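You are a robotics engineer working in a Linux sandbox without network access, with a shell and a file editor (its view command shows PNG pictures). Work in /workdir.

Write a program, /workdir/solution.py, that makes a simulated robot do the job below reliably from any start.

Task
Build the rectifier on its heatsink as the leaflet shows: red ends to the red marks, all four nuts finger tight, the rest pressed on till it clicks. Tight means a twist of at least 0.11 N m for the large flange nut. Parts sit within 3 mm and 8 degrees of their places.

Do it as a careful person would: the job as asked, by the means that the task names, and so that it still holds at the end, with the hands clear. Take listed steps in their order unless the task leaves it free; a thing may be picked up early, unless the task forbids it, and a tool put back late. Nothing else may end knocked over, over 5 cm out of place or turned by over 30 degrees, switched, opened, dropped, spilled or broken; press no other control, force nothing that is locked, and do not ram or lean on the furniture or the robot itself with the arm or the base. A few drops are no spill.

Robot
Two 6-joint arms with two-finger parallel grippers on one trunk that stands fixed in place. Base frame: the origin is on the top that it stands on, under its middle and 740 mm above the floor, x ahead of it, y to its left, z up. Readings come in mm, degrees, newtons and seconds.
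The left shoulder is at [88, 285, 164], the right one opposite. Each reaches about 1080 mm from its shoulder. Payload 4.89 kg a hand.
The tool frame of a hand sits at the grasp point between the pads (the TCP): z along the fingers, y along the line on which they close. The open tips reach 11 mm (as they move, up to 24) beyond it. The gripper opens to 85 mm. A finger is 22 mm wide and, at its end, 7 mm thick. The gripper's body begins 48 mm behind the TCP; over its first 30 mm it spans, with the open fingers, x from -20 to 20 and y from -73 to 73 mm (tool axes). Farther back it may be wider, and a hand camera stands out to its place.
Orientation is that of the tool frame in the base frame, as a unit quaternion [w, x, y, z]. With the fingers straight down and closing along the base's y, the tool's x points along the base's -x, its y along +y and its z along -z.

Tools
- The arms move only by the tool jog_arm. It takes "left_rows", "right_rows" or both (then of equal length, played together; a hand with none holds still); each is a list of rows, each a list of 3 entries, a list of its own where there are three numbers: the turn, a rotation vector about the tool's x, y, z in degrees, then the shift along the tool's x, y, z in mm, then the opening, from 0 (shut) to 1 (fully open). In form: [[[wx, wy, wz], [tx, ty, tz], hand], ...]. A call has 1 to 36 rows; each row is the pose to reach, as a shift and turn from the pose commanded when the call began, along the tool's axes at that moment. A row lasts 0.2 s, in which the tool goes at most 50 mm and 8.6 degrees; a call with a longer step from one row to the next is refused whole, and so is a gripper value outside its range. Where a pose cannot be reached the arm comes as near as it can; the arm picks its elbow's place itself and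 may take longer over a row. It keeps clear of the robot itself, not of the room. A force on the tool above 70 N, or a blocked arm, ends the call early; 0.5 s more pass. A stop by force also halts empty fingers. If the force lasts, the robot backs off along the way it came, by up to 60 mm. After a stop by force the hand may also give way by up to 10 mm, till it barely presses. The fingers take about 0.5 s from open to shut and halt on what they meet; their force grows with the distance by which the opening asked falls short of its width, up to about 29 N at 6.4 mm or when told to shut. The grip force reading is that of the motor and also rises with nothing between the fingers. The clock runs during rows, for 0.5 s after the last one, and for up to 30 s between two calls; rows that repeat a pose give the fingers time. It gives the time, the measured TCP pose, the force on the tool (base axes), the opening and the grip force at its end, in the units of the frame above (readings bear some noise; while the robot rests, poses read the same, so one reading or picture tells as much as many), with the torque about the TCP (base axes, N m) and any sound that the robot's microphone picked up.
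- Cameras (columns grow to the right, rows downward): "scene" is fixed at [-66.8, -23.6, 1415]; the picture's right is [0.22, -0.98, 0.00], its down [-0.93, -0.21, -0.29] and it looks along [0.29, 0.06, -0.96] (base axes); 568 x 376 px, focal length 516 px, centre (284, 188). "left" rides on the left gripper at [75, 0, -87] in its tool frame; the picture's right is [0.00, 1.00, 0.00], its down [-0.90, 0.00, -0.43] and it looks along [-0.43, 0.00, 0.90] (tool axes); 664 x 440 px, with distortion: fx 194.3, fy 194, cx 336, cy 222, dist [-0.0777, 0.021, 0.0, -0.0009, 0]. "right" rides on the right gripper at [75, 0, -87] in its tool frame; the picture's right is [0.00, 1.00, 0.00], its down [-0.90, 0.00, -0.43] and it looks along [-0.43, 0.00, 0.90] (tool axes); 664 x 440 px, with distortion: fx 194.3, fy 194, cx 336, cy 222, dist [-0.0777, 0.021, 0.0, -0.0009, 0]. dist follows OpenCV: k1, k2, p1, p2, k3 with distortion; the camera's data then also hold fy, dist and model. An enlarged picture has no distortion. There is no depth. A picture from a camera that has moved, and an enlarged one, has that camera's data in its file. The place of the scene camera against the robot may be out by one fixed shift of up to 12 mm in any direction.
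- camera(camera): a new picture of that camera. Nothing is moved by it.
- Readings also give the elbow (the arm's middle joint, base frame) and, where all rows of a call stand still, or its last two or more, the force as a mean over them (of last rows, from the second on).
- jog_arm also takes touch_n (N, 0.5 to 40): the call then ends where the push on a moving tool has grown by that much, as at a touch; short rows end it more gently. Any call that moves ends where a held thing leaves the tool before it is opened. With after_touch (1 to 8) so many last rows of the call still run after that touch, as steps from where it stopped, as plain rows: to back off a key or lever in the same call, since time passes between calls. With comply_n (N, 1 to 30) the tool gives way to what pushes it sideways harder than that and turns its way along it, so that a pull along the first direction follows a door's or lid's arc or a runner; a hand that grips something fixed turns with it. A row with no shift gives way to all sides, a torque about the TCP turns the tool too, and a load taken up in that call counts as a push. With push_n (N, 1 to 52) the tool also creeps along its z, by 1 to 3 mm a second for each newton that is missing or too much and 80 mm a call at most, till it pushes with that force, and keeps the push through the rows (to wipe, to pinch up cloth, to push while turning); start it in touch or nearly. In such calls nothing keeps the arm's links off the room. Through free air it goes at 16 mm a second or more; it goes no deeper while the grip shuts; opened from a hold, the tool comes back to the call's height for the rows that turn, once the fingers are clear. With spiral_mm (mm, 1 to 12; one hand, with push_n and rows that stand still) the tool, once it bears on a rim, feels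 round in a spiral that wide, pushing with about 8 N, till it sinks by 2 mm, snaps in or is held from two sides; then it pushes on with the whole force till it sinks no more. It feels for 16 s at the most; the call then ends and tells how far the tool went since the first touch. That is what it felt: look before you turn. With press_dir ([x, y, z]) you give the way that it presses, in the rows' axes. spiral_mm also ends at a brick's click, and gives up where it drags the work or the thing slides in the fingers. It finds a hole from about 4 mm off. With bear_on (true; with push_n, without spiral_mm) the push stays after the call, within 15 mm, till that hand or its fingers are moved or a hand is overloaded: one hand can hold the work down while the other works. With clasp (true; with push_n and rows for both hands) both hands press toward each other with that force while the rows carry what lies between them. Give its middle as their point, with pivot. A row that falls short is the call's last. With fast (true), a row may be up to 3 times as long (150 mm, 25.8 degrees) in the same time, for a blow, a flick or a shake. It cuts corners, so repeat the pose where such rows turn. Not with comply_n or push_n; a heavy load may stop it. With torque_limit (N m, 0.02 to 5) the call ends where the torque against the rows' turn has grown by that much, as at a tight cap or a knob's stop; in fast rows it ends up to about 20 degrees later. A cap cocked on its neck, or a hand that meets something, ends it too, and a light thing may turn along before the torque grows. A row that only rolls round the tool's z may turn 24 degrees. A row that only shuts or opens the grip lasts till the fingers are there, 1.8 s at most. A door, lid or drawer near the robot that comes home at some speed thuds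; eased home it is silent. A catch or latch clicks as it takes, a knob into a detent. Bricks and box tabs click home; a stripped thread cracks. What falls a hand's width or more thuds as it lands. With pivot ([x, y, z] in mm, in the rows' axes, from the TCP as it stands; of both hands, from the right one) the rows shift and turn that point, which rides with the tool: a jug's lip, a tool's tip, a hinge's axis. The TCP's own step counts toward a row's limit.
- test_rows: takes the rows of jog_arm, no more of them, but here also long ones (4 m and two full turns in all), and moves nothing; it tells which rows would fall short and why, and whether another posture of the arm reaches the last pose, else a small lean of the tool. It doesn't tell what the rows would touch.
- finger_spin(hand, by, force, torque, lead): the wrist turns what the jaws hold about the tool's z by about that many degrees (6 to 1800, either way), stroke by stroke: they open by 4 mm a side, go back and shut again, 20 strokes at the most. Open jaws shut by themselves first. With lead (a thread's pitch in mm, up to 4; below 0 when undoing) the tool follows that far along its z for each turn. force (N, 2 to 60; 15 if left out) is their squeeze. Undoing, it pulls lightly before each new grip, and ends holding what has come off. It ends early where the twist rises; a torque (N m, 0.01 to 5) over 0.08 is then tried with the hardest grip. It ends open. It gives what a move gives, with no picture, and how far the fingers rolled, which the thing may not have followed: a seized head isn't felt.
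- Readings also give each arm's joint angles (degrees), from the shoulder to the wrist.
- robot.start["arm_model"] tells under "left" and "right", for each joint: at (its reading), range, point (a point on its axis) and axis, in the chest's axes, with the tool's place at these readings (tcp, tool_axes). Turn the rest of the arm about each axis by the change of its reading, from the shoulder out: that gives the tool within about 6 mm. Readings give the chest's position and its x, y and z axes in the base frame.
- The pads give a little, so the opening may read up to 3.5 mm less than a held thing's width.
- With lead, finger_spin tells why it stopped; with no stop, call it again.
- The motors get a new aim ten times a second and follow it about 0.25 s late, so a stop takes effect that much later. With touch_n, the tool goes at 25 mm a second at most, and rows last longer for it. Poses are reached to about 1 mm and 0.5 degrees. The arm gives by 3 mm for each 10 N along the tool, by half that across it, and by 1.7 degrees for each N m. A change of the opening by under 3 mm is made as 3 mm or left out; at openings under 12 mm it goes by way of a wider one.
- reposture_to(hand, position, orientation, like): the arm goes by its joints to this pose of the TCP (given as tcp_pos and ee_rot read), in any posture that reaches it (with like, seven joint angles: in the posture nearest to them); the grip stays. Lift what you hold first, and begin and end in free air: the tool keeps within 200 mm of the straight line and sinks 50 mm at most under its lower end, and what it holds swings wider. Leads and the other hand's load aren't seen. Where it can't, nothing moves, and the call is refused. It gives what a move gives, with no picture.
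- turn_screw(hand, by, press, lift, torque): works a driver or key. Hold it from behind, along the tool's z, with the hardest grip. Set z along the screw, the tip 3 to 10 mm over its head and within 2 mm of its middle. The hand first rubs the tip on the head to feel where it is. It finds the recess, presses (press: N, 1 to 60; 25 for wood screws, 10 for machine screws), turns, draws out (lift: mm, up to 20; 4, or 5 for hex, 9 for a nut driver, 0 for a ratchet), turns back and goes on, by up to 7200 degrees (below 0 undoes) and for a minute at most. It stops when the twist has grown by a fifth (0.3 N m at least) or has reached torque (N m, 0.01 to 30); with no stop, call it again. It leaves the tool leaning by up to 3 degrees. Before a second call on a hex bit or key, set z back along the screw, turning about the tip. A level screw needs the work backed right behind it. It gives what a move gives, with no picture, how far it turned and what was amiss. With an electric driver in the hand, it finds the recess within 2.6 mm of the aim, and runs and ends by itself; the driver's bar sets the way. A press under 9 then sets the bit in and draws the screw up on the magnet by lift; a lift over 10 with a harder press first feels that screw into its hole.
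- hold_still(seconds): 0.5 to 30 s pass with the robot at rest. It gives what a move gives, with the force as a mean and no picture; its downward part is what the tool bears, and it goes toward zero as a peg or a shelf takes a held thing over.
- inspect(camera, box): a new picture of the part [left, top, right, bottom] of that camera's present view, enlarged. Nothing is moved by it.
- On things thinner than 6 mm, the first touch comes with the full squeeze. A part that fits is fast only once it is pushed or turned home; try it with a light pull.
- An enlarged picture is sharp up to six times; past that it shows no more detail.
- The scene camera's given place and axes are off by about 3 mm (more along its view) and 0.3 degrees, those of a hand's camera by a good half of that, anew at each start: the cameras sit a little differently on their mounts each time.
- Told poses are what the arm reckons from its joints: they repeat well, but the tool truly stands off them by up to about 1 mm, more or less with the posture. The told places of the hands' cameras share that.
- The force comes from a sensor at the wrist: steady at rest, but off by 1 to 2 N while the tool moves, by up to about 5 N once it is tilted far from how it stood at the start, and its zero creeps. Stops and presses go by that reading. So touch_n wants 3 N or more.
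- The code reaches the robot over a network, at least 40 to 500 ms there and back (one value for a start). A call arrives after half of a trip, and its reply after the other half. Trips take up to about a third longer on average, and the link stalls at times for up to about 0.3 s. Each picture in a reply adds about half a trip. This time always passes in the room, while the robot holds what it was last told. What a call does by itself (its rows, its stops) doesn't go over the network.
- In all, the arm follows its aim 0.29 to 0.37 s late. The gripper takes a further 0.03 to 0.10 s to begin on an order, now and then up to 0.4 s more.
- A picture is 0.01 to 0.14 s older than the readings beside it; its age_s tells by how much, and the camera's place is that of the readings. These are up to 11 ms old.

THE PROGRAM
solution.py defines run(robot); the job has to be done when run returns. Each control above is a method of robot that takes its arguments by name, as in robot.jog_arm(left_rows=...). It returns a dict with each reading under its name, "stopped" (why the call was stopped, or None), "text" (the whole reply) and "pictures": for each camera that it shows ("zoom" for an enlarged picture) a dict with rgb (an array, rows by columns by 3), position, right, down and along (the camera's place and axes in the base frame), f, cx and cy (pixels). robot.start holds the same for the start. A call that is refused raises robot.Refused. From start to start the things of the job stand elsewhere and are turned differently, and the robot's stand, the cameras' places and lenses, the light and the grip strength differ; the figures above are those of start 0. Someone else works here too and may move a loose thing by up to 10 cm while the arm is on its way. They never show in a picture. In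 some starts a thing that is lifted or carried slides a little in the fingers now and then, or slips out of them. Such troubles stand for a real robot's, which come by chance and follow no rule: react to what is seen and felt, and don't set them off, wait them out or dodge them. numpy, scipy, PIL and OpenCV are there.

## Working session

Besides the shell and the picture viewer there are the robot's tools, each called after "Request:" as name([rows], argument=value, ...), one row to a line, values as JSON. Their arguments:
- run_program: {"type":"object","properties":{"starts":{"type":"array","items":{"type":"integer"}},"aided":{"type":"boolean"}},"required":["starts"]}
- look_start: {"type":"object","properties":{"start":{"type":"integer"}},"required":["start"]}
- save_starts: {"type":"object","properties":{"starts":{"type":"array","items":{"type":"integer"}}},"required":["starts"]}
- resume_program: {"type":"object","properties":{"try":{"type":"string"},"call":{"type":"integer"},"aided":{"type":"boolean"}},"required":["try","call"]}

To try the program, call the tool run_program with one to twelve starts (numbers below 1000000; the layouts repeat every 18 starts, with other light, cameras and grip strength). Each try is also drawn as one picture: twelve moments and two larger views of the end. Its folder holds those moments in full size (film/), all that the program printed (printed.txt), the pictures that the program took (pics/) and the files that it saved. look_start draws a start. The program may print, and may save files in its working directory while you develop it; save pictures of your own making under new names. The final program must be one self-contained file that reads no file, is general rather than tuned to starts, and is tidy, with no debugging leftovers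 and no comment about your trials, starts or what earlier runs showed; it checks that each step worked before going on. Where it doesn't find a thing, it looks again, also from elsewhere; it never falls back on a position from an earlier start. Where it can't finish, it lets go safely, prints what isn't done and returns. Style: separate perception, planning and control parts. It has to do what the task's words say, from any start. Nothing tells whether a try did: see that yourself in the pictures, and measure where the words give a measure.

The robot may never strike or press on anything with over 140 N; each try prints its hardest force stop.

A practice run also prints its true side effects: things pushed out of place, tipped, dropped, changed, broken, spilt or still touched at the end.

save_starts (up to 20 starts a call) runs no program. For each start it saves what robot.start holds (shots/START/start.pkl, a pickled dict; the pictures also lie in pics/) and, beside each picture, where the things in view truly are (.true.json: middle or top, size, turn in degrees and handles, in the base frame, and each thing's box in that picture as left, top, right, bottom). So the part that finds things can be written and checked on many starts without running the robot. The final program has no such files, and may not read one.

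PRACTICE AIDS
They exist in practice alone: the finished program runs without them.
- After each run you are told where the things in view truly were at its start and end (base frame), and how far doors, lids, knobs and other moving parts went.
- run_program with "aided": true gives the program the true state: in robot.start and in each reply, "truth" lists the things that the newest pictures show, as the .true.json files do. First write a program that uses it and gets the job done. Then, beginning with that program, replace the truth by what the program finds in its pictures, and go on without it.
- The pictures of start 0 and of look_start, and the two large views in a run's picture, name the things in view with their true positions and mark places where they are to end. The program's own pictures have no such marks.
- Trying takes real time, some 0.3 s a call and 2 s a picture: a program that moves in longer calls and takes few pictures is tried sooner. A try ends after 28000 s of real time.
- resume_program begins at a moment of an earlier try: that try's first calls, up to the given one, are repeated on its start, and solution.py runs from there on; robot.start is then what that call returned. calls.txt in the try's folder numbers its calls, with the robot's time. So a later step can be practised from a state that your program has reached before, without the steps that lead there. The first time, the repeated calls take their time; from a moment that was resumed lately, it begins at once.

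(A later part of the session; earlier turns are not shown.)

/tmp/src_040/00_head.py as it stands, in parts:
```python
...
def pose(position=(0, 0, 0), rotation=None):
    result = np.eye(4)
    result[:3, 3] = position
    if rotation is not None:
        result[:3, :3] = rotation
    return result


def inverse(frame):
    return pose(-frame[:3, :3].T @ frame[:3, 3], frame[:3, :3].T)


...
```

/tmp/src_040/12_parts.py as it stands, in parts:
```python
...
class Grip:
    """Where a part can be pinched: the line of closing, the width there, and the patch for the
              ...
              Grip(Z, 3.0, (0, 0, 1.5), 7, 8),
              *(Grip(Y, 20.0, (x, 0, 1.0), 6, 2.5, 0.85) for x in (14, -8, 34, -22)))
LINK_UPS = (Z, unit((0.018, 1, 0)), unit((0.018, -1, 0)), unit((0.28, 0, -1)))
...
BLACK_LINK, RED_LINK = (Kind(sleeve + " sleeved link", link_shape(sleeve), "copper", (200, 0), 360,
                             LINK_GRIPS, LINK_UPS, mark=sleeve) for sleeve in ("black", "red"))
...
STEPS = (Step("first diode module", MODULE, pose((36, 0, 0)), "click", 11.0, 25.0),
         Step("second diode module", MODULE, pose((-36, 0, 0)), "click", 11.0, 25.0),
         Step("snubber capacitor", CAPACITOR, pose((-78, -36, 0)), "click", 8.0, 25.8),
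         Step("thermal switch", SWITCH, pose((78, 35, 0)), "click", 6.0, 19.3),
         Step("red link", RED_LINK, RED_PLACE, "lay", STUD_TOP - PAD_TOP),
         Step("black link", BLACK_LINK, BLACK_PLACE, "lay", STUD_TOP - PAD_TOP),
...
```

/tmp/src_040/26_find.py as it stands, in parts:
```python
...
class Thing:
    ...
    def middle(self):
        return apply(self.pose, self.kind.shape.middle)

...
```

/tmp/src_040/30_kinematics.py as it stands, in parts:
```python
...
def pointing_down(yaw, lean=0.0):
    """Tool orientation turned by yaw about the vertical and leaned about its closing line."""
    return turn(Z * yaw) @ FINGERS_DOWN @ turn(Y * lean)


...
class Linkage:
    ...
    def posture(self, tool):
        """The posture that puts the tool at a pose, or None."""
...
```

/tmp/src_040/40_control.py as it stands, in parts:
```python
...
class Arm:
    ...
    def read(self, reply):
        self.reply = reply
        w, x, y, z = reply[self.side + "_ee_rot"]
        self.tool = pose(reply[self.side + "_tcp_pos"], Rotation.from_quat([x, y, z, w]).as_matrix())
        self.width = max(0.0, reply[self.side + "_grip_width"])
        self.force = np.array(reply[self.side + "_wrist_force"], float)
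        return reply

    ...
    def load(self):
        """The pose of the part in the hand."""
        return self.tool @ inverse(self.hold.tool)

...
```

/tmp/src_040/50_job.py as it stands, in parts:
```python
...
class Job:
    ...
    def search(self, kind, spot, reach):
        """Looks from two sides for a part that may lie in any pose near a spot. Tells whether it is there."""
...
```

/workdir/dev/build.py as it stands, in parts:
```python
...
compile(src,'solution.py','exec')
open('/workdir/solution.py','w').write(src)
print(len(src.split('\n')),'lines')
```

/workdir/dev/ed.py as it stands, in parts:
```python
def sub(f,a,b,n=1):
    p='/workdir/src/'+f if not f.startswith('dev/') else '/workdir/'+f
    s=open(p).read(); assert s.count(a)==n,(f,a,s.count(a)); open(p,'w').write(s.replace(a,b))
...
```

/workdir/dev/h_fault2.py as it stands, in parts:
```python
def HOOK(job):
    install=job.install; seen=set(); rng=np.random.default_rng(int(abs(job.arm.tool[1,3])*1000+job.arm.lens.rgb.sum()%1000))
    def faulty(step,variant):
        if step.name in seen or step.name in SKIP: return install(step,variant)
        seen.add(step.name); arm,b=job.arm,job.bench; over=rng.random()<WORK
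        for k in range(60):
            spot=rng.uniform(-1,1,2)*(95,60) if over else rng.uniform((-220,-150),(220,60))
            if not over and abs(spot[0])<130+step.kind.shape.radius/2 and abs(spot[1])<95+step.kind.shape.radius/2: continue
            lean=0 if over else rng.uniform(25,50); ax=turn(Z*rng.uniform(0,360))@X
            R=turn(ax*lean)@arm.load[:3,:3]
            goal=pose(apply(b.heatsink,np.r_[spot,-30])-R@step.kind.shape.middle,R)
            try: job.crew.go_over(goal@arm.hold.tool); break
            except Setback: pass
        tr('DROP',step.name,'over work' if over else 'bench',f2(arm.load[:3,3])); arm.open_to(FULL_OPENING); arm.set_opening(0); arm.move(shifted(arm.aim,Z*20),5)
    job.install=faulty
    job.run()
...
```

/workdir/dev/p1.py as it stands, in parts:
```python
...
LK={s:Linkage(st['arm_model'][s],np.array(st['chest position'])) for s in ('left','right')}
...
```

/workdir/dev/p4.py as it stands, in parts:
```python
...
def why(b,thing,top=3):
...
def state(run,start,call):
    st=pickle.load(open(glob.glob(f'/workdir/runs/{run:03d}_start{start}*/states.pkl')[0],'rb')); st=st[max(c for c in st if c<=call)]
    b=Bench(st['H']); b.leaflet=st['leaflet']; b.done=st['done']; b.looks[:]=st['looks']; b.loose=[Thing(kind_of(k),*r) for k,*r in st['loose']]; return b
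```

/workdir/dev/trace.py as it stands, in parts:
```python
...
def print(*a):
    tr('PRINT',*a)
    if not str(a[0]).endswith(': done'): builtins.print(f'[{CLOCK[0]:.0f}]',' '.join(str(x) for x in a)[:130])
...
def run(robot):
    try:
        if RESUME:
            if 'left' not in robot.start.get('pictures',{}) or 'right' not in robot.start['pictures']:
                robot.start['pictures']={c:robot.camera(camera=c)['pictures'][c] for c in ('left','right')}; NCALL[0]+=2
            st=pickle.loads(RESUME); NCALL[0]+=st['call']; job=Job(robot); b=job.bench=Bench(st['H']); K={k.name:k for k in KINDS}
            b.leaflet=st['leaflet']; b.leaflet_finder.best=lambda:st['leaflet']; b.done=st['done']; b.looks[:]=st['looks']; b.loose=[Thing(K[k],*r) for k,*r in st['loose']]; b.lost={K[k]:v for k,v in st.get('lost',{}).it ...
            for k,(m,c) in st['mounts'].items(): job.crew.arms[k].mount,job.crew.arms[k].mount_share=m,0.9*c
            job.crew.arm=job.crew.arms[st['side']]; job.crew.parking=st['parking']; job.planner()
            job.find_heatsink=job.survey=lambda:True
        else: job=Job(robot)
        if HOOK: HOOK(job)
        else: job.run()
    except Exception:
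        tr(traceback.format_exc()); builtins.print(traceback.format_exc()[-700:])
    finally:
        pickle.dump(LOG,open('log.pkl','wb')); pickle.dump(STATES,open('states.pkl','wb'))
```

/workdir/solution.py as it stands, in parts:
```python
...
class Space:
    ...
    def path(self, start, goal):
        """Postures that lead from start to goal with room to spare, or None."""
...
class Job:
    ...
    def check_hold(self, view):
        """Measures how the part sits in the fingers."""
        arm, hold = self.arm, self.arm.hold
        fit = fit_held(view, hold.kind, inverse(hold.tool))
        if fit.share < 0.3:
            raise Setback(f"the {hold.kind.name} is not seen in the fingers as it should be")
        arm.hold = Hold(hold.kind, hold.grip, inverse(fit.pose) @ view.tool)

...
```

```bash
cd /workdir && python3 - <<'E'
import glob,cv2,numpy as np,re,pickle
ims=[]
for s in (9,4,44):
    t=open(f'runs/039_start{s}/trace.txt').read().split('\n')
    ls=[l for l in t if 'SEARCH' in l and 'None' not in l]
    l=ls[-1]; print(s,l)
    ids=eval(re.search(r'SEARCH (\[.*?\])',l).group(1))
    LOG=pickle.load(open(f'runs/039_start{s}/log.pkl','rb'))
    row=[]
    for i in ids:
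        im=cv2.imdecode(LOG[i]['view']['jpg'],1); k=min(640/im.shape[1],430/im.shape[0]); im=cv2.resize(im,None,fx=k,fy=k,interpolation=cv2.INTER_AREA)
        c=np.zeros((430,640,3),np.uint8); c[:im.shape[0],:im.shape[1]]=im; cv2.putText(c,f'{s} {i}',(5,20),0,0.6,(0,255,255),2); row.append(c)
    ims.append(np.hstack(row))
cv2.imwrite('v/a.png',np.vstack(ims))
E
grep -n "DROP" runs/039_start*/trace.txt | cut -c1-150; sed -n 355,425p runs/039_start44/trace.txt | cut -c1-210
```

```text
9 [1659.7]  SEARCH [236, 237] red sleeved link [246.22, 264.26, 57.08] ([246.14, 264.34, 56.32], 'up', [-0.01, 1.0, 0.0])
4 [2075.0]  SEARCH [289, 290] large flange nut [310.11, 213.63, 56.86] ([310.22, 213.39, 53.64], 'up', [0.93, 0.04, -0.36])
44 [1335.2]  SEARCH [269, 270] large flange nut [369.63, 174.19, 7.6] ([368.23, 172.7, 6.73], 'up', [0.79, 0.61, -0.08])
runs/039_start4/trace.txt:16:[  64.6] DROP first diode module over work [356.37, 146.12, 73.29]
runs/039_start4/trace.txt:55:[ 227.5] DROP second diode module bench [326.77, 392.21, 82.37]
runs/039_start4/trace.txt:102:[ 414.8] DROP snubber capacitor bench [330.3, 57.69, 82.14]
runs/039_start4/trace.txt:136:[ 518.4] DROP thermal switch bench [239.5, 404.74, 66.69]
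runs/039_start4/trace.txt:164:[ 605.7] DROP red link over work [322.38, 244.93, 94.61]
runs/039_start4/trace.txt:207:[ 755.8] DROP black link over work [275.95, 167.34, 124.68]
runs/039_start4/trace.txt:233:[ 819.3] DROP nut 1 over work [351.73, 176.01, 127.74]
runs/039_start4/trace.txt:262:[1015.2] DROP nut 2 over work [372.38, 137.68, 115.84]
runs/039_start4/trace.txt:293:[1220.0] DROP nut 3 over work [317.33, 237.09, 129.11]
runs/039_start44/trace.txt:22:[  77.0] DROP first diode module bench [166.13, 188.76, 74.41]
runs/039_start44/trace.txt:58:[ 188.2] DROP second diode module over work [336.61, 418.63, 97.22]
runs/039_start44/trace.txt:112:[ 395.6] DROP snubber capacitor bench [274.13, 157.27, 62.32]
runs/039_start44/trace.txt:146:[ 479.6] DROP thermal switch bench [228.46, 510.61, 66.97]
runs/039_start44/trace.txt:178:[ 552.2] DROP red link bench [326.8, 497.19, 109.88]
runs/039_start44/trace.txt:205:[ 597.8] DROP black link bench [161.46, 276.4, 135.82]
runs/039_start44/trace.txt:246:[ 721.2] DROP nut 1 over work [362.84, 235.94, 130.05]
runs/039_start44/trace.txt:275:[ 900.0] DROP nut 2 over work [264.04, 313.89, 128.71]
runs/039_start44/trace.txt:322:[1137.0] DROP nut 3 bench [187.93, 142.21, 69.42]
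runs/039_start44/trace.txt:376:[1374.1] DROP nut 4 over work [291.15, 289.26, 128.14]
runs/039_start9/trace.txt:20:[  88.7] DROP first diode module bench [193.88, 443.51, 89.59]
runs/039_start9/trace.txt:102:[ 434.0] DROP second diode module over work [323.1, 187.58, 97.51]
runs/039_start9/trace.txt:138:[ 579.0] DROP snubber capacitor over work [283.66, 217.37, 90.84]
runs/039_start9/trace.txt:172:[ 673.8] DROP thermal switch over work [293.3, 248.68, 94.74]
runs/039_start9/trace.txt:211:[ 789.9] DROP red link over work [232.34, 265.65, 94.66]
[1326.6] move nut 4 large flange nut [369.63, 174.19, 7.6] right park 0 grip 6 open 29 cost 12.3 lean 13 [297.93, 145.78, 6.07]
[1329.8]  examine 268 large flange nut [369.63, 174.19, 7.6] (0.72, ([-1.24, -2.54, 0.62], [-26.08, -85.1, -22.58]), 'up', [0.99, 0.0, -0.14])
[1333.3]  work 269 0.89 47 ([0.06, 0.45, 0.01], [-0.0, 0.0, -0.02]) [314.09, 325.08, 45.94]
[1335.2]  work 270 0.7 104 ([-0.52, 0.42, 0.02], [0.0, -0.0, 0.13]) [313.51, 325.06, 45.95]
[1335.2]  SEARCH [269, 270] large flange nut [369.63, 174.19, 7.6] ([368.23, 172.7, 6.73], 'up', [0.79, 0.61, -0.08])
[1335.2] == attempt nut 4 after call 630
[1335.2] move nut 4 large flange nut [368.23, 172.7, 6.73] right park 0 grip 4 open 31 cost 11.5 lean 9 [297.9, 145.27, 6.02]
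[1341.8] move nut 4 large flange nut [368.23, 172.7, 6.73] right park 0 grip 4 open 31 cost 11.0 lean 9 [297.9, 145.27, 6.02]
[1343.2]  lying 271 0.93 ([0.45, -0.61, 0.75], [-0.05, 0.18, -0.03])
[1345.7]   #635 jog_arm r 4 {'touch_n': 7.0} [367.6, 160.1, 28.5] F [-0.3, 0.4, 0.5] w 30.8 
[1348.1]  held 272 0.92 ([0.22, 0.05, -0.01], [0.12, 0.25, -0.1])
[1355.3]   #641 jog_arm r 9 {'touch_n': 4.0} [302.1, 141.7, 31.7] F [-2.8, 1.0, 0.4] w 12.7 stopped in row 9 (right hand): the force on the tool changed by as much as was asked; the 
[1357.7] == attempt nut 4 after call 643
[1360.6] plan view 273 right [383.6, 84.4, 390.6] 0 [ 114. -134.] [534. 486.] 6
[1360.6]  known rest0.95@411,559 sens0.87@125,303 boot0.91@410,183 nut0.77@300,145 leaflet [520.57, 305.52] unseen 0.21
[1360.6] move nut 4 large flange nut [300.17, 144.68, 5.5] right park 0 grip 3 open 31 cost 0.2 lean 0 final
[1364.2]  examine 280 large flange nut [300.17, 144.68, 5.5] (0.91, ([-0.02, 0.0, -0.02], [0.07, -0.03, -9.86]), 'up', [0.0, 0.0, 1.0])
[1364.2] move nut 4 large flange nut [300.14, 144.69, 5.48] right park 0 grip 4 open 31 cost 0.2 lean 0 final
[1367.0]  lying 281 0.88 ([-0.02, -0.35, -0.11], [0.01, -0.0, -0.02])
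[1369.5]   #658 jog_arm r 4 {'touch_n': 7.0} [300.7, 144.6, 28.8] F [0.1, 1.0, 0.4] w 30.5 
[1371.8]  held 282 0.95 ([-0.09, 0.05, -0.18], [0.02, 0.0, -0.05])
[1374.1] DROP nut 4 over work [291.15, 289.26, 128.14]
[1377.0] PRINT nut 4: the part has left the fingers
[1377.0] == attempt nut 4 after call 664
[1379.5] plan view 283 right [163.2, 205.0, 389.8] 0 [114. -34.] [474. 566.] 6
[1379.5]  known rest0.95@411,559 boot0.91@410,183 sens0.87@125,303 leaflet [520.57, 305.52] unseen 0.15
[1384.2]  work 290 0.8 2434 ([0.95, -0.32, 0.1], [-0.03, -0.12, 0.26]) [314.98, 324.31, 46.03]
[1386.3]  work 291 0.82 2492 ([0.65, 0.33, 0.38], [-0.03, -0.09, 0.19]) [314.68, 324.97, 46.32]
[1386.3]  SEARCH [290, 291] large flange nut [314.03, 324.64, 57.93] None
[1397.5] plan view 292 right [164.0, -35.3, 390.1] 0 [  14. -235.] [614. 486.] 9
[1397.5]  known rest0.95@411,559 boot0.91@410,183 sens0.88@125,304 leaflet [520.57, 305.52] unseen 0.07
[1402.7]  work 302 0.82 1944 ([0.49, 0.47, -0.21], [-0.04, -0.18, 0.2]) [314.53, 325.11, 45.73]
[1404.8]  work 303 0.83 2067 ([0.67, -0.67, 0.26], [0.0, -0.08, 0.17]) [314.7, 323.96, 46.2]
[1404.8]  SEARCH [302, 303] large flange nut [291.3, 288.96, 12.0] None
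[1414.5] plan view 304 right [164.1, 324.5, 390.7] -90 [ -86. -134.] [674. 646.] 9
[1414.5]  known boot0.91@410,183 rest0.94@410,560 sens0.86@126,303 nut0.53@2,337t98 leaflet [520.57, 305.52] unseen 0.06
[1437.7]  work 314 0.0 0 ([0.0, 0.0, 0.0], [0.0, 0.0, 0.0]) [314.03, 324.64, 45.93]
[1439.9]  work 315 0.0 0 ([0.0, 0.0, 0.0], [0.0, 0.0, 0.0]) [314.03, 324.64, 45.93]
[1439.9]  SEARCH [314, 315] large flange nut [1.73, 337.44, 8.21] None
[1439.9] PRINT nut 4: no way to take the large flange nut
[1439.9] == attempt nut 4 after call 706
[1447.2] plan view 316 right [273.9, 204.9, 389.7] 0 [-46. 186.] [154. 386.] 1
[1447.2]  known boot0.91@410,183 rest0.94@410,560 sens0.88@126,304 leaflet [520.57, 305.52] unseen 0.09
[1451.4]  work 318 0.85 2352 ([0.86, 0.22, 0.34], [-0.04, -0.11, 0.18]) [314.89, 324.85, 46.28]
[1453.5]  work 319 0.78 2381 ([1.14, -0.02, 0.14], [-0.04, -0.15, 0.18]) [315.18, 324.61, 46.08]
[1453.5]  SEARCH [318, 319] large flange nut [314.03, 324.64, 57.93] None
[1467.7] plan view 320 right [164.0, 324.8, 389.7] 90 [-86.   6.] [714. 786.] 9
[1467.7]  known rest0.94@410,560 sens0.86@125,303 boot0.88@410,182 leaflet [520.57, 305.52] unseen 0.06
[1477.2]  work 330 0.84 1989 ([0.79, -0.32, 0.31], [-0.04, -0.21, 0.17]) [314.83, 324.32, 46.24]
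[1479.4]  work 331 0.8 2003 ([0.02, -0.18, 0.16], [-0.01, -0.04, 0.22]) [314.05, 324.45, 46.09]
[1479.4]  SEARCH [330, 331] large flange nut [291.3, 288.96, 12.0] None
[1494.0] plan view 332 right [164.1, 84.4, 390.0] 90 [ -86. -235.] [714. 486.] 9
[1494.0]  known rest0.94@410,560 sens0.86@125,302 boot0.86@409,182 leaflet [520.57, 305.52] unseen 0.06
[1508.4]  work 342 0.0 0 ([0.0, 0.0, 0.0], [0.0, 0.0, 0.0]) [314.03, 324.64, 45.93]
[1510.5]  work 343 0.0 0 ([0.0, 0.0, 0.0], [0.0, 0.0, 0.0]) [314.03, 324.64, 45.93]
[1510.5]  SEARCH [342, 343] large flange nut [-0.31, 565.94, 12.0] None
[1522.8] plan view 344 left [384.6, 444.0, 390.2] -90 [-86.  65.] [755. 765.] 12
[1522.8]  known boot0.86@409,182 rest0.95@411,559 sens0.86@126,302 leaflet [520.57, 305.52] unseen 0.05
[1533.1]  work 357 0.0 0 ([0.0, 0.0, 0.0], [0.0, 0.0, 0.0]) [314.03, 324.64, 45.93]
[1535.0]  work 358 0.0 0 ([0.0, 0.0, 0.0], [0.0, 0.0, 0.0]) [314.03, 324.64, 45.93]
[1535.0]  SEARCH [357, 358] large flange nut [-43.24, 668.08, 12.0] None
[1541.3] plan view 359 left [163.9, 564.0, 389.9] 0 [-86. 406.] [615. 966.] 6
[1541.3]  known boot0.86@409,182 sens0.86@126,302 rest0.92@411,560 leaflet [520.57, 305.52] unseen 0.05
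[1541.3] PRINT nut 4: no large flange nut is in sight
[1541.3] == attempt nut 4 after call 775
[1552.2] plan view 366 right [163.7, 84.5, 390.0] 0 [ -86. -234.] [534. 486.] 9
[1552.2]  known rest0.92@411,560 sens0.86@125,304 boot0.84@411,182 leaflet [520.57, 305.52] unseen 0.05
[1557.8]  work 376 0.84 2404 ([0.93, 0.54, -0.06], [-0.03, -0.11, 0.22]) [314.96, 325.18, 45.87]
[1560.0]  work 377 0.78 2421 ([0.83, -0.58, 0.11], [-0.03, -0.12, 0.19]) [314.86, 324.05, 46.04]
[1560.0]  SEARCH [376, 377] large flange nut [314.03, 324.64, 57.93] None
[1574.3] plan view 378 right [163.5, 204.6, 390.1] 0 [ -86. -234.] [534. 726.] 12
```

View /workdir/v/a.png

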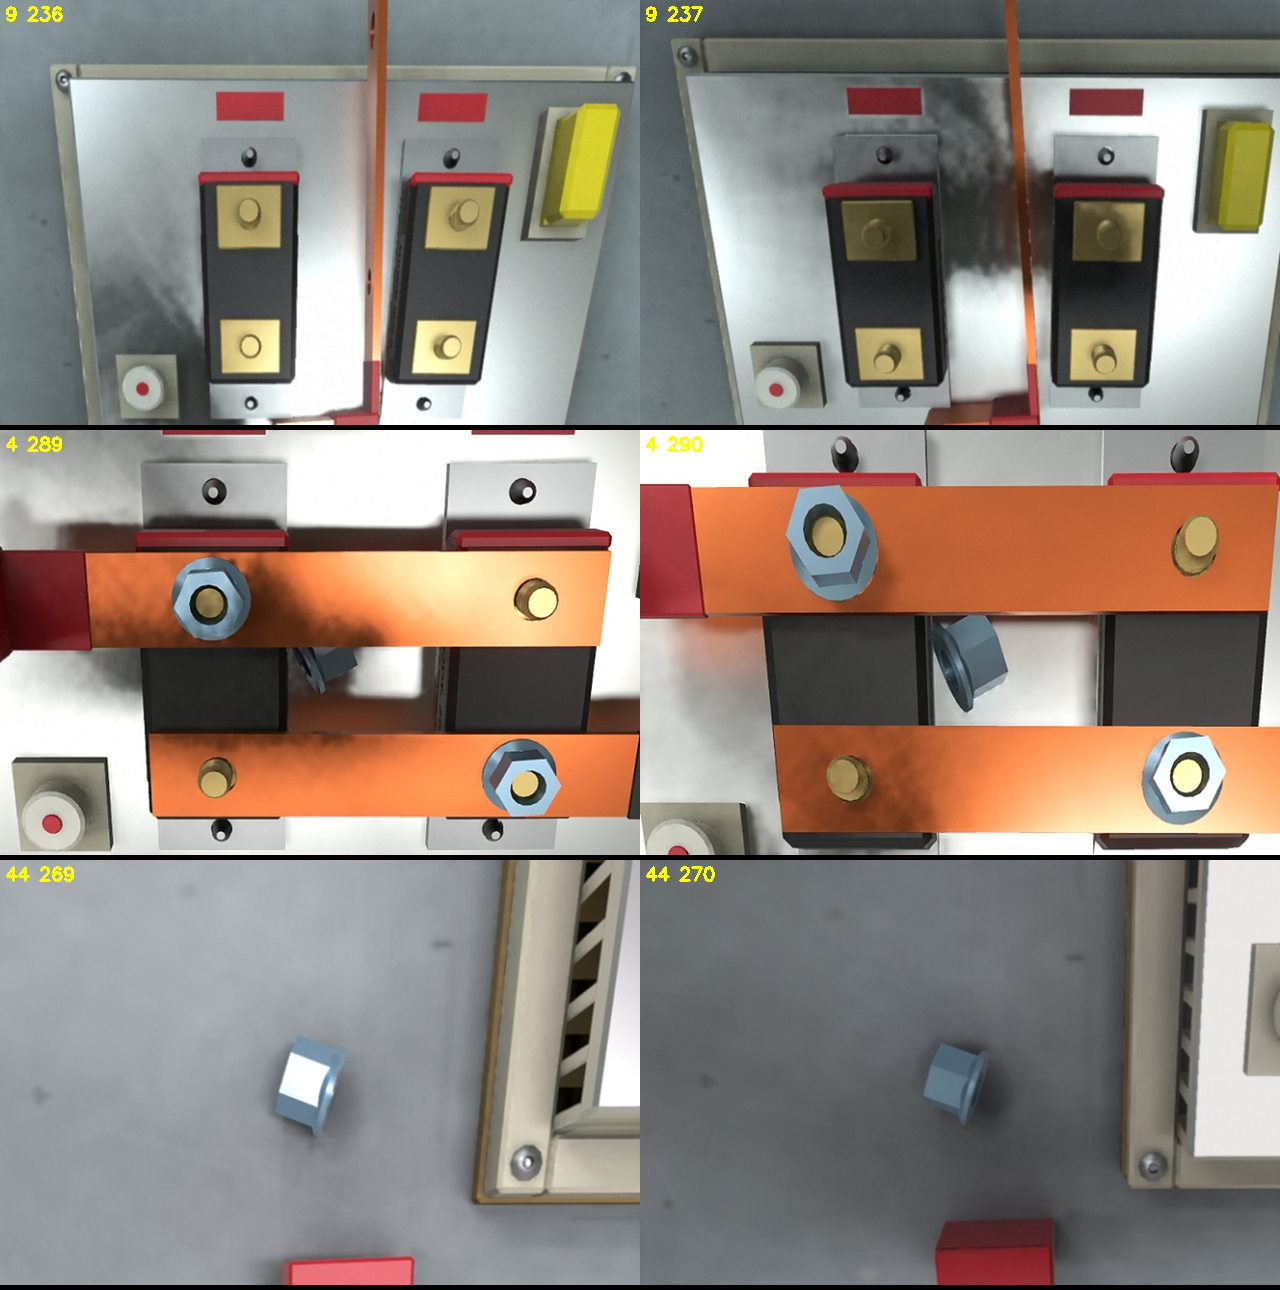

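```bash
cd /workdir && python3 - <<'E'
import glob,re,pickle,numpy as np,os
n=0;runs=0
for d in sorted(glob.glob('runs/0*_start*')):
    if d.endswith('.link'): continue
    f=d+'/trace.txt'
    if not os.path.exists(f): continue
    t=open(f).read()
    if 'DROP' in t or 'HOOK(job):' in open(d+'/solution.py').read().replace('if HOOK: HOOK(job)',''): continue
    runs+=1; L=t.split('\n')
    H=[l for l in L if ' work ' in l]
    if not H: continue
    H=np.array(eval(H[0][H[0].rfind('['):]))
    for i,l in enumerate(L):
        if 'PRINT' in l and ('left the fingers' in l or 'not seen in the fingers' in l):
            prev=[x for x in L[:i] if '] move ' in x][-1]; last=L[i-1][9:40]
            nxt=[x for x in L[i:] if '] move ' in x]
            g=lambda x: np.array(eval(re.search(r'(\[[-\d., ]+\]) (left|right)',x).group(1)))
            a=g(prev)-H*(1,1,0); b=g(nxt[0])-H*(1,1,0) if nxt else None
            print(d[5:],l.split('PRINT')[1].split(':')[0],'|',last,'| from',a.round(),'to',None if b is None else b.round(), 'dt',round(float(l[1:l.index(']')])-float(L[i-1][1:L[i-1].index(']')]),1)); n+=1
print(runs,n)
E
cat dev/p1.py | head -30
```

```text
018_start1  red link |   #130 jog_arm l 7 {'touch_n':  | from [135. 356.  21.] to [112. 350.  21.] dt 3.0
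021_start54  second diode module |  held 31 0.24 ([-3.19, 0.12, 4. | from [-127.  265.   18.] to None dt 0.0
021_start69  first diode module |   #44 jog_arm r 3 {} [222.2, 38 | from [-58. 199.  18.] to [-137.  100.   18.] dt 0.0
021_start69  first diode module |   #54 jog_arm r 21 {} [223.8, 1 | from [-137.   98.   19.] to [-58. 201.  18.] dt 0.0
021_start69  red link |   #283 jog_arm l 3 {} [368.3, 1 | from [143.  -0.  21.] to [144.  -1.  21.] dt 0.0
021_start70  first diode module |   #58 jog_arm r 3 {} [438.7, 15 | from [124.  31.  18.] to [-127.  231.   18.] dt 0.0
025_start78  nut 1 |   #159 jog_arm r 13 {} [209.0,  | from [-165.   17.    5.] to [-128.   43.    5.] dt 0.0
025_start78  current sensor |   #321 jog_arm l 12 {} [342.0,  | from [   0. -220.    8.] to [  11. -194.    8.] dt 0.0
029_start112  second diode module |   #91 jog_arm r 3 {} [335.4, -1 | from [  21. -360.   18.] to [  17. -351.   18.] dt 0.0
029_start112  terminal boot |   #314 jog_arm l 13 {} [338.0,  | from [  92. -222.   14.] to [  47. -158.   14.] dt 0.0
029_start115  thermal switch |   #129 jog_arm r 3 {} [334.4, 4 | from [120.  20.  10.] to [120.  20.  10.] dt 0.0
029_start117  red link |   #165 jog_arm r 3 {} [392.1, 2 | from [  80. -201.   21.] to [  81. -202.   21.] dt 0.0
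029_start123  black link |   #174 jog_arm l 3 {} [421.0, 3 | from [164. 238.  21.] to [166. 236.  21.] dt 0.0
031_start126  terminal boot |   #319 jog_arm l 11 {} [285.4,  | from [ -73. -246.   14.] to [ -63. -135.    6.] dt 0.0
031_start126  terminal boot |   #357 jog_arm l 16 {} [339.0,  | from [  57. -260.   14.] to [  37. -198.   14.] dt 0.0
031_start127  red link |   #147 jog_arm l 3 {} [385.7, 3 | from [136. 356.  21.] to [134. 353.  25.] dt 0.0
031_start127  black link |   #185 jog_arm l 3 {} [501.0, - | from [145.  17.  21.] to [159.   2.  21.] dt 0.0
031_start128  black link |   #187 jog_arm r 3 {} [479.1, 1 | from [174. 208.  21.] to [174. 207.  21.] dt 0.0
031_start130  snubber capacitor |   #112 jog_arm r 12 {} [232.8,  | from [-146. -136.   13.] to [-106.  -60.   13.] dt 0.0
031_start131  snubber capacitor |   #85 jog_arm r 13 {} [234.5, 1 | from [-175. -188.   13.] to [-105.  -70.   13.] dt 0.0
031_start132  black link |   #135 jog_arm l 7 {'touch_n':  | from [ 86. 362.  21.] to [ 89. 347.  31.] dt 2.9
037_start187  first diode module |   #43 jog_arm r 3 {} [356.8, 14 | from [142. 123.  18.] to [142. 124.  18.] dt 0.0
037_start189  first diode module |   #58 jog_arm l 20 {} [342.2, 5 | from [ 47. 354.  18.] to [ 55. 341.  18.] dt 0.0
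037_start189  black link |   #205 jog_arm l 26 {} [281.9,  | from [189. 330.  21.] to [   7. -247.   21.] dt 0.0
48 24
"""offline planning over the layouts with true poses"""
exec(open('/workdir/dev/lib.py').read())
st=pickle.load(open('/workdir/shots/0/start.pkl','rb'))
LK={s:Linkage(st['arm_model'][s],np.array(st['chest position'])) for s in ('left','right')}
def spheres(PP): return np.vstack([MAST]+[np.vstack(LK[s].spheres(LK[s].posture(p.tool))[:3]) for s,p in zip(('right','left'),PP)])
import os
def layout(n):
    f=f'/workdir/dev/cache_{n}.pkl'
    if not os.path.exists(f):
        PP=plans(36+n); F=[Finder(p,spheres(PP)) for p in PP]; H=max([x for x in [f.heatsink() for f in F] if x],key=lambda x:x.count*x.share).pose
        b=Bench(H)
        for x in F: b.leaflet_finder.add(x)
        b.leaflet=b.leaflet_finder.best()
        for p in PP:
            x=Finder(p,spheres(PP),b.fixtures()); x.keep_to(b.outline)
            for t in x.parts(): b.add(t)
        for k in KINDS:
            for t in truth(n):
                if t['name']==k.name and len(b.known(k))<k.count and all(np.linalg.norm(o.middle[:2]-t['centre'][:2])>25 for o in b.known(k)):
                    print('   from truth',k.name,t['centre']); b.loose.append(Thing(k,true_pose(t,k),0.7))
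        pickle.dump((H,b.leaflet,[(t.kind.name,t.pose,t.quality) for t in b.loose]),open(f,'wb'))
    H,L,things=pickle.load(open(f,'rb')); b=Bench(H); b.leaflet=L; b.looks[:]=1
    b.loose=[Thing(kind_of(k),p,q) for k,p,q in things]
    return b
def simulate(b,verbose=True):
    active,posture='right',LK['right'].posture(pose((275,-60,390),pointing_down(0))); out=[]; ok=True
    for step in STEPS:
        for attempt in range(5):
            t0=time.time(); P=Planner(b,LK,active,posture); known=b.known(step.kind)
            if not known: out.append(step.name+' UNKNOWN'); break
```

```bash
cd /workdir && cat > /tmp/w.py <<'E'
exec(open('/workdir/dev/p4.py').read())
b=state(39,9,528)
for t in b.loose: print(t.kind.name,t.middle.round(),t.stray)
t=[t for t in b.loose if t.kind is RED_LINK][0]
print((inverse(b.heatsink)@t.pose).round(2))
why(b,t,14)
E
python3 /tmp/w.py
```

```text
current sensor [346.  14.   8.] False
link rest [331. 508.   1.] False
black sleeved link [456. 604.  21.] False
terminal boot [401. 280.  14.] False
large flange nut [203. -65.   6.] False
large flange nut [394. 356.   5.] False
large flange nut [ 67. 216.   5.] False
large flange nut [-12. 119.   5.] False
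red sleeved link [246. 264.  56.] True
[[ -0.06  -0.     1.   -10.93]
 [  1.     0.01   0.06 -20.44]
 [ -0.01   1.     0.    10.16]
 [  0.     0.     0.     1.  ]]
   heatsink [265. 274.] thing [246. 264.  56.] 19 158 ok 0
      -4.6 left 0 1 -60 [203. 184.  25. 332.  53.] -2.6 1 30
      -4.6 right 0 1 -60 [155. 154. 117. 143.  53.] -2.6 1 30
      -4.6 left 0 -1 60 [203. 184.  56. 332.  53.] -2.6 1 30
      -4.6 right 0 -1 60 [155. 154. 112. 143.  53.] -2.6 1 30
      -4.7 left 0 1 -60 [207. 183.  24. 337.  53.] -2.7 1 30
      -4.7 right 0 1 -60 [164. 152. 117. 143.  53.] -2.7 1 30
      -4.7 left 0 -1 60 [207. 183.  56. 337.  53.] -2.7 1 30
      -4.7 right 0 -1 60 [164. 152. 111. 143.  53.] -2.7 1 30
      -4.7 left 0 1 -45 [186. 194.  17. 311.  53.] -2.7 1 45
      -4.7 right 0 1 -45 [ 87. 151. 136. 163.  53.] -2.7 1 45
      -4.7 left 0 -1 45 [186. 194.  45. 311.  53.] -2.7 1 45
      -4.7 right 0 -1 45 [ 87. 151. 133. 163.  53.] -2.7 1 45
      -4.7 left 0 1 -45 [188. 193.  16. 314.  53.] -2.7 1 45
      -4.7 right 0 1 -45 [ 93. 152. 135. 163.  53.] -2.7 1 45
```

```bash
cd /workdir && grep -l "not free" runs/0[3-4]*_start*/printed.txt | grep -v link; for s in 180 184; do echo == $s; grep -n "second diode" runs/037_start$s/trace.txt | head -1; awk '/attempt second diode/{p=1} /attempt snubber/{p=0} p' runs/037_start$s/trace.txt | cut -c1-230; done
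```

```text
runs/031_start126/printed.txt
runs/031_start130/printed.txt
runs/037_start184/printed.txt
runs/039_start4/printed.txt
runs/040_start198/printed.txt
runs/040_start202/printed.txt
== 180
22:[  76.2] == attempt second diode module after call 56
[  76.2] == attempt second diode module after call 56
[  76.2] move second diode module diode module [185.26, 390.23, 18.27] right park 0 grip 2 open 50 cost 13.2 lean 15 [314.13, 305.64, -0.3]
[  83.1]  examine 29 diode module [185.26, 390.23, 18.27] (0.7, ([32.33, 32.67, -0.19], [0.02, 0.14, -3.89]), 'up', [0.0, -0.0, 1.0])
[  89.6]  work 30 0.0 0 ([0.0, 0.0, 0.0], [0.0, 0.0, 0.0]) [314.54, 125.42, 46.37]
[  91.7]  work 31 0.0 0 ([0.0, 0.0, 0.0], [0.0, 0.0, 0.0]) [314.54, 125.42, 46.37]
[  91.7]  SEARCH [30, 31] diode module [185.26, 390.23, 18.27] None
[  91.7] == attempt second diode module after call 62
[ 121.8] plan view 32 right [274.8, 245.3, 390.3] 0 [  34. -154.] [574. 606.] 6
[ 121.8]  known sens0.87@210,-71 swit0.70@363,-162 red0.83@388,455t9 capa0.84@120,-247 boot0.89@242,-122 nut0.90@409,-213 nut0.94@112,136 blac0.86@450,250 modu0.84@248,457 rest0.82@441,376 nut0.88@376,-82 nut0.92@421,71 leaflet [5
[ 121.8] move second diode module diode module [247.86, 457.37, 18.28] right park 0 grip 0 open 50 cost 1.6 lean 0 final
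[ 130.5]  examine 39 diode module [247.86, 457.37, 18.28] (0.85, ([1.07, 0.1, 0.13], [-0.1, 0.07, -0.05]), 'up', [-0.0, 0.0, 1.0])
[ 130.5] move second diode module diode module [248.93, 457.47, 18.41] right park 0 grip 0 open 50 cost 1.1 lean 0 final
[ 132.4]  lying 40 0.78 ([-0.11, -0.24, 0.06], [0.16, 0.11, 0.05])
[ 136.1]   #76 jog_arm r 6 {'touch_n': 7.0} [248.7, 457.4, 31.1] F [0.2, -0.3, 0.0] w 50.0 
[ 139.6]  held 41 0.73 ([0.35, -0.0, 0.47], [0.05, 0.51, -0.04])
[ 142.7]  work 42 0.84 1537 ([-0.57, -0.95, 0.07], [-0.04, 0.03, -0.04]) [313.96, 124.47, 46.44]
[ 142.7]  held 43 0.71 ([0.07, -0.05, 0.09], [-0.01, 0.19, 0.03])
[ 145.0]  held 44 0.79 ([-0.09, 0.02, 0.12], [-0.04, 0.1, -0.04])
[ 145.0]  work 44 0.81 1262 ([0.25, 0.24, -0.12], [-0.03, 0.02, 0.0]) [314.21, 124.71, 46.32]
[ 156.8]   #87 jog_arm r 3 {'push_n': 28.0, 'spiral_mm': 3} [314.4, 162.0, 77.8] F [-0.2, 0.6, 0.8] w 34.0 stopped in row 3 (right hand): it sank and bears again, or is held from two sides; the com the right tool went since the fi
[ 159.7] PRINT second diode module: done
== 184
22:[  77.1] == attempt second diode module after call 56
[  77.1] == attempt second diode module after call 56
[  77.1] move second diode module diode module [188.04, 408.85, 18.22] right park 0 grip 2 open 50 cost 13.0 lean 15 [333.86, -55.2, -0.86]
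[  81.7]  examine 29 diode module [188.04, 408.85, 18.22] (0.78, ([1.09, -0.87, 0.06], [0.04, 0.13, 0.14]), 'up', [0.0, -0.0, 1.0])
[  81.7] move second diode module diode module [189.13, 407.98, 18.28] right park 0 grip 2 open 50 cost 12.2 lean 15 [333.86, -55.2, -0.86]
[  84.6]  lying 30 0.79 ([0.03, -0.26, -0.22], [-0.01, 0.03, 0.06])
[  88.4]   #62 jog_arm r 6 {'touch_n': 7.0} [204.5, 395.2, 27.9] F [-0.4, -0.2, -0.1] w 50.4 
[  91.5]  held 31 0.65 ([7.88, -0.09, 18.76], [1.14, 39.91, -0.3])
[ 103.3]   #68 jog_arm r 18 {'touch_n': 4.0} [319.7, -68.9, 48.7] F [0.6, -0.3, -1.3] w 34.0 stopped in row 15 (right hand): the force on the tool changed by as much as was asked; the
[ 103.3] PRINT second diode module: the spot for the part is not free
[ 103.3]  held 32 0.57 ([-6.34, 0.23, -5.31], [-1.29, -24.62, 0.43])
[ 112.8]   #72 jog_arm r 15 {'touch_n': 4.0} [394.7, -154.6, 34.9] F [0.9, 0.1, -1.3] w 34.0 stopped in row 15 (right hand): the force on the tool changed by as much as was asked; the
[ 115.7] == attempt second diode module after call 74
[ 120.3] plan view 33 right [384.3, 223.8, 389.9] 0 [  57. -236.] [578. 706.] 8
[ 120.3]  known blac0.87@455,261 capa0.86@169,89 nut0.89@342,39 modu0.95@413,-136 red0.88@267,536 rest0.92@410,459 sens0.85@207,-109 boot0.88@406,2 nut0.85@253,27 nut0.86@415,68 nut0.87@418,351 swit0.75@461,92 leaflet [530.33, 223
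[ 120.3] move second diode module diode module [413.44, -135.62, 17.28] left park 0 grip 0 open 50 cost 2.5 lean 0 final
[ 139.2]   #88 hold_still l 0 {'seconds': 0.5} [415.2, -132.3, 89.8] F [-0.9, 0.4, -0.1] w 44.5 
[ 142.2]   #91 hold_still l 0 {'seconds': 0.5} [415.2, -132.3, 89.7] F [-0.6, 0.6, -0.2] w 32.5 
[ 145.2]   #94 hold_still l 0 {'seconds': 0.5} [415.2, -132.3, 89.7] F [-0.8, 0.7, -0.3] w 20.3 
[ 145.2]  mount 42 [-2.82, -1.81, -3.85] [-0.03, 0.06, 0.04] 0.89
[ 147.3]  examine 45 diode module [413.44, -135.62, 17.28] (0.81, ([-1.11, 1.37, 0.37], [-0.11, 0.19, -0.33]), 'up', [0.0, 0.0, 1.0])
[ 147.3] move second diode module diode module [412.33, -134.25, 17.65] left park 0 grip 0 open 50 cost 0.5 lean 0 final
[ 149.0]  lying 46 0.8 ([0.17, 0.24, 0.4], [0.22, -0.15, -0.01])
[ 152.8]   #101 jog_arm l 6 {'touch_n': 7.0} [412.9, -134.4, 30.6] F [-0.2, 0.3, 0.4] w 50.4 
[ 156.3]  held 47 0.75 ([0.18, -0.03, 0.07], [-0.04, 0.92, -0.12])
[ 162.0]  work 48 0.84 1554 ([-2.35, -0.33, 0.23], [-0.08, 0.05, 0.15]) [313.52, 224.16, 46.17]
[ 162.0]  held 49 0.78 ([0.11, -0.04, -0.25], [0.01, 0.02, 0.05])
[ 164.2]  held 50 0.8 ([-0.01, 0.01, -0.21], [-0.02, -0.19, -0.03])
[ 164.2]  work 50 0.83 1272 ([0.34, 0.16, -0.1], [-0.04, -0.01, -0.03]) [313.85, 224.32, 46.08]
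[ 175.4]   #112 jog_arm l 3 {'push_n': 28.0, 'spiral_mm': 3} [314.0, 260.7, 76.5] F [-0.8, 0.2, 0.6] w 34.0 stopped in row 3 (left hand): it sank and bears again, or is held from two sides; the comm the left tool went since the fi
[ 178.3] PRINT second diode module: done
```

```bash
cd /workdir && sed -n 50,125p runs/040_start198/calls.txt | tr '\n' ';' | cut -c1-2500; echo; ls runs/040_start198/pics | grep png | sed -n 30,75p | tr '\n' ' '
```

```text
50 82.0 s jog_arm;51 82.5 s inspect;52 84.3 s jog_arm;53 85.7 s jog_arm;54 94.2 s jog_arm;55 95.8 s jog_arm;56 97.7 s jog_arm;57 105.9 s jog_arm;58 106.5 s inspect;59 110.0 s jog_arm;60 110.5 s inspect;61 112.2 s jog_arm;62 114.6 s jog_arm;63 116.1 s jog_arm;64 118.0 s jog_arm;65 118.5 s inspect;66 125.1 s jog_arm;67 126.7 s jog_arm;68 130.0 s jog_arm;69 130.5 s inspect;70 133.4 s jog_arm;71 138.6 s jog_arm;72 142.6 s jog_arm;73 144.2 s jog_arm;74 146.0 s jog_arm;75 151.7 s jog_arm;76 152.2 s camera;77 153.0 s inspect;78 153.8 s inspect;79 154.6 s inspect;80 155.5 s inspect;81 156.2 s inspect;82 157.0 s inspect;83 157.8 s inspect;84 158.6 s inspect;85 159.5 s inspect;86 160.5 s inspect;87 161.2 s inspect;88 161.9 s inspect;89 169.1 s jog_arm;90 169.7 s inspect;91 172.1 s jog_arm;92 172.6 s inspect;93 174.2 s jog_arm;94 176.7 s jog_arm;95 179.0 s jog_arm;96 180.8 s jog_arm;97 181.3 s inspect;98 184.7 s jog_arm;99 185.3 s inspect;100 186.4 s inspect;101 188.2 s jog_arm;102 188.8 s inspect;103 190.6 s jog_arm;104 192.1 s jog_arm;105 201.3 s jog_arm;106 202.9 s jog_arm;107 204.8 s jog_arm;108 209.8 s jog_arm;109 214.7 s jog_arm;110 216.7 s jog_arm;111 218.3 s hold_still;112 218.8 s inspect;113 220.7 s jog_arm;114 222.3 s hold_still;115 222.9 s inspect;116 224.6 s jog_arm;117 226.2 s hold_still;118 226.8 s inspect;119 228.9 s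 jog_arm;120 229.4 s inspect;121 231.3 s jog_arm;122 232.9 s jog_arm;123 233.5 s inspect;124 235.3 s jog_arm;125 237.6 s jog_arm;

058_zoom.png 059_zoom.png 061_zoom.png 071_zoom.png 073_zoom.png 079_zoom.png 085_zoom.png 095_right.png 096_zoom.png 097_zoom.png 098_zoom.png 099_zoom.png 100_zoom.png 101_zoom.png 102_zoom.png 103_zoom.png 104_zoom.png 105_zoom.png 107_zoom.png 108_zoom.png 111_zoom.png 113_zoom.png 119_zoom.png 121_zoom.png 122_zoom.png 124_zoom.png 137_zoom.png 140_zoom.png 144_zoom.png 146_zoom.png 149_zoom.png 155_zoom.png 157_zoom.png 158_zoom.png 160_zoom.png 169_zoom.png 172_zoom.png 177_zoom.png 180_zoom.png 181_zoom.png 183_zoom.png 191_zoom.png 194_zoom.png 200_zoom.png 203_zoom.png 204_zoom.png 
```

```bash
cd /workdir && cat dev/ed.py && python3 - <<'E'
exec(open('/workdir/dev/ed.py').read())
sub('src/12_parts.py','''              *(Grip(Y, 20.0, (x, 0, 1.0), 6, 2.5, 0.85) for x in (14, -8, 34, -22)))''','''              *(Grip(Y, 20.0, (x, 0, 1.0), 6, 2.5, 0.85) for x in (14, -8, 34, -22)),
              *(Grip(Z, 3.0, (x, 0, 1.5), 7, 8) for x in (30, -30)))''')
E
cat > /tmp/w.py <<'E'
exec(open('/workdir/dev/p4.py').read())
b=state(39,9,528)
t=[t for t in b.loose if t.kind is RED_LINK][0]
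step=STEPS[b.done]
def tryit():
    for PL in (Planner,BoldPlanner):
        P=PL(b,LK,'right',LK['right'].posture(pose((275,-60,390),pointing_down(0))))
        for pl in (P.direct,P.relay):
            m=pl(t,step)
            if m: return PL.__name__,m.side,t.kind.grips.index(m.hold.grip),round(m.cost,1),m.final
t0=time.time(); print(tryit(),time.time()-t0)
E
python3 dev/build.py >/dev/null; head -5 dev/lib.py | cut -c1-200; python3 /tmp/w.py
```

```text
def sub(f,a,b,n=1):
    p='/workdir/src/'+f if not f.startswith('dev/') else '/workdir/'+f
    s=open(p).read(); assert s.count(a)==n,(f,a,s.count(a)); open(p,'w').write(s.replace(a,b))
def between(f,a,b,new):
    p='/workdir/src/'+f if not f.startswith('dev/') else '/workdir/'+f
    s=open(p).read(); assert s.count(a)==1,(f,a,s.count(a)); i=s.index(a); j=s.index(b,i+1) if b else len(s)
    open(p,'w').write(s[:i]+new+s[j:])
import glob,pickle,json,sys,time
from PIL import Image
for _f in sorted(glob.glob('/workdir/src/*.py')):
    exec(compile(open(_f).read(),_f,'exec'))
np.set_printoptions(precision=2,suppress=True,linewidth=200)
None 70.66052794456482Traceback (most recent call last):
  File "<stdin>", line 2, in <module>
  File "<string>", line 3, in sub
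FileNotFoundError: [Errno 2] No such file or directory: '/workdir/src/src/12_parts.py'
```

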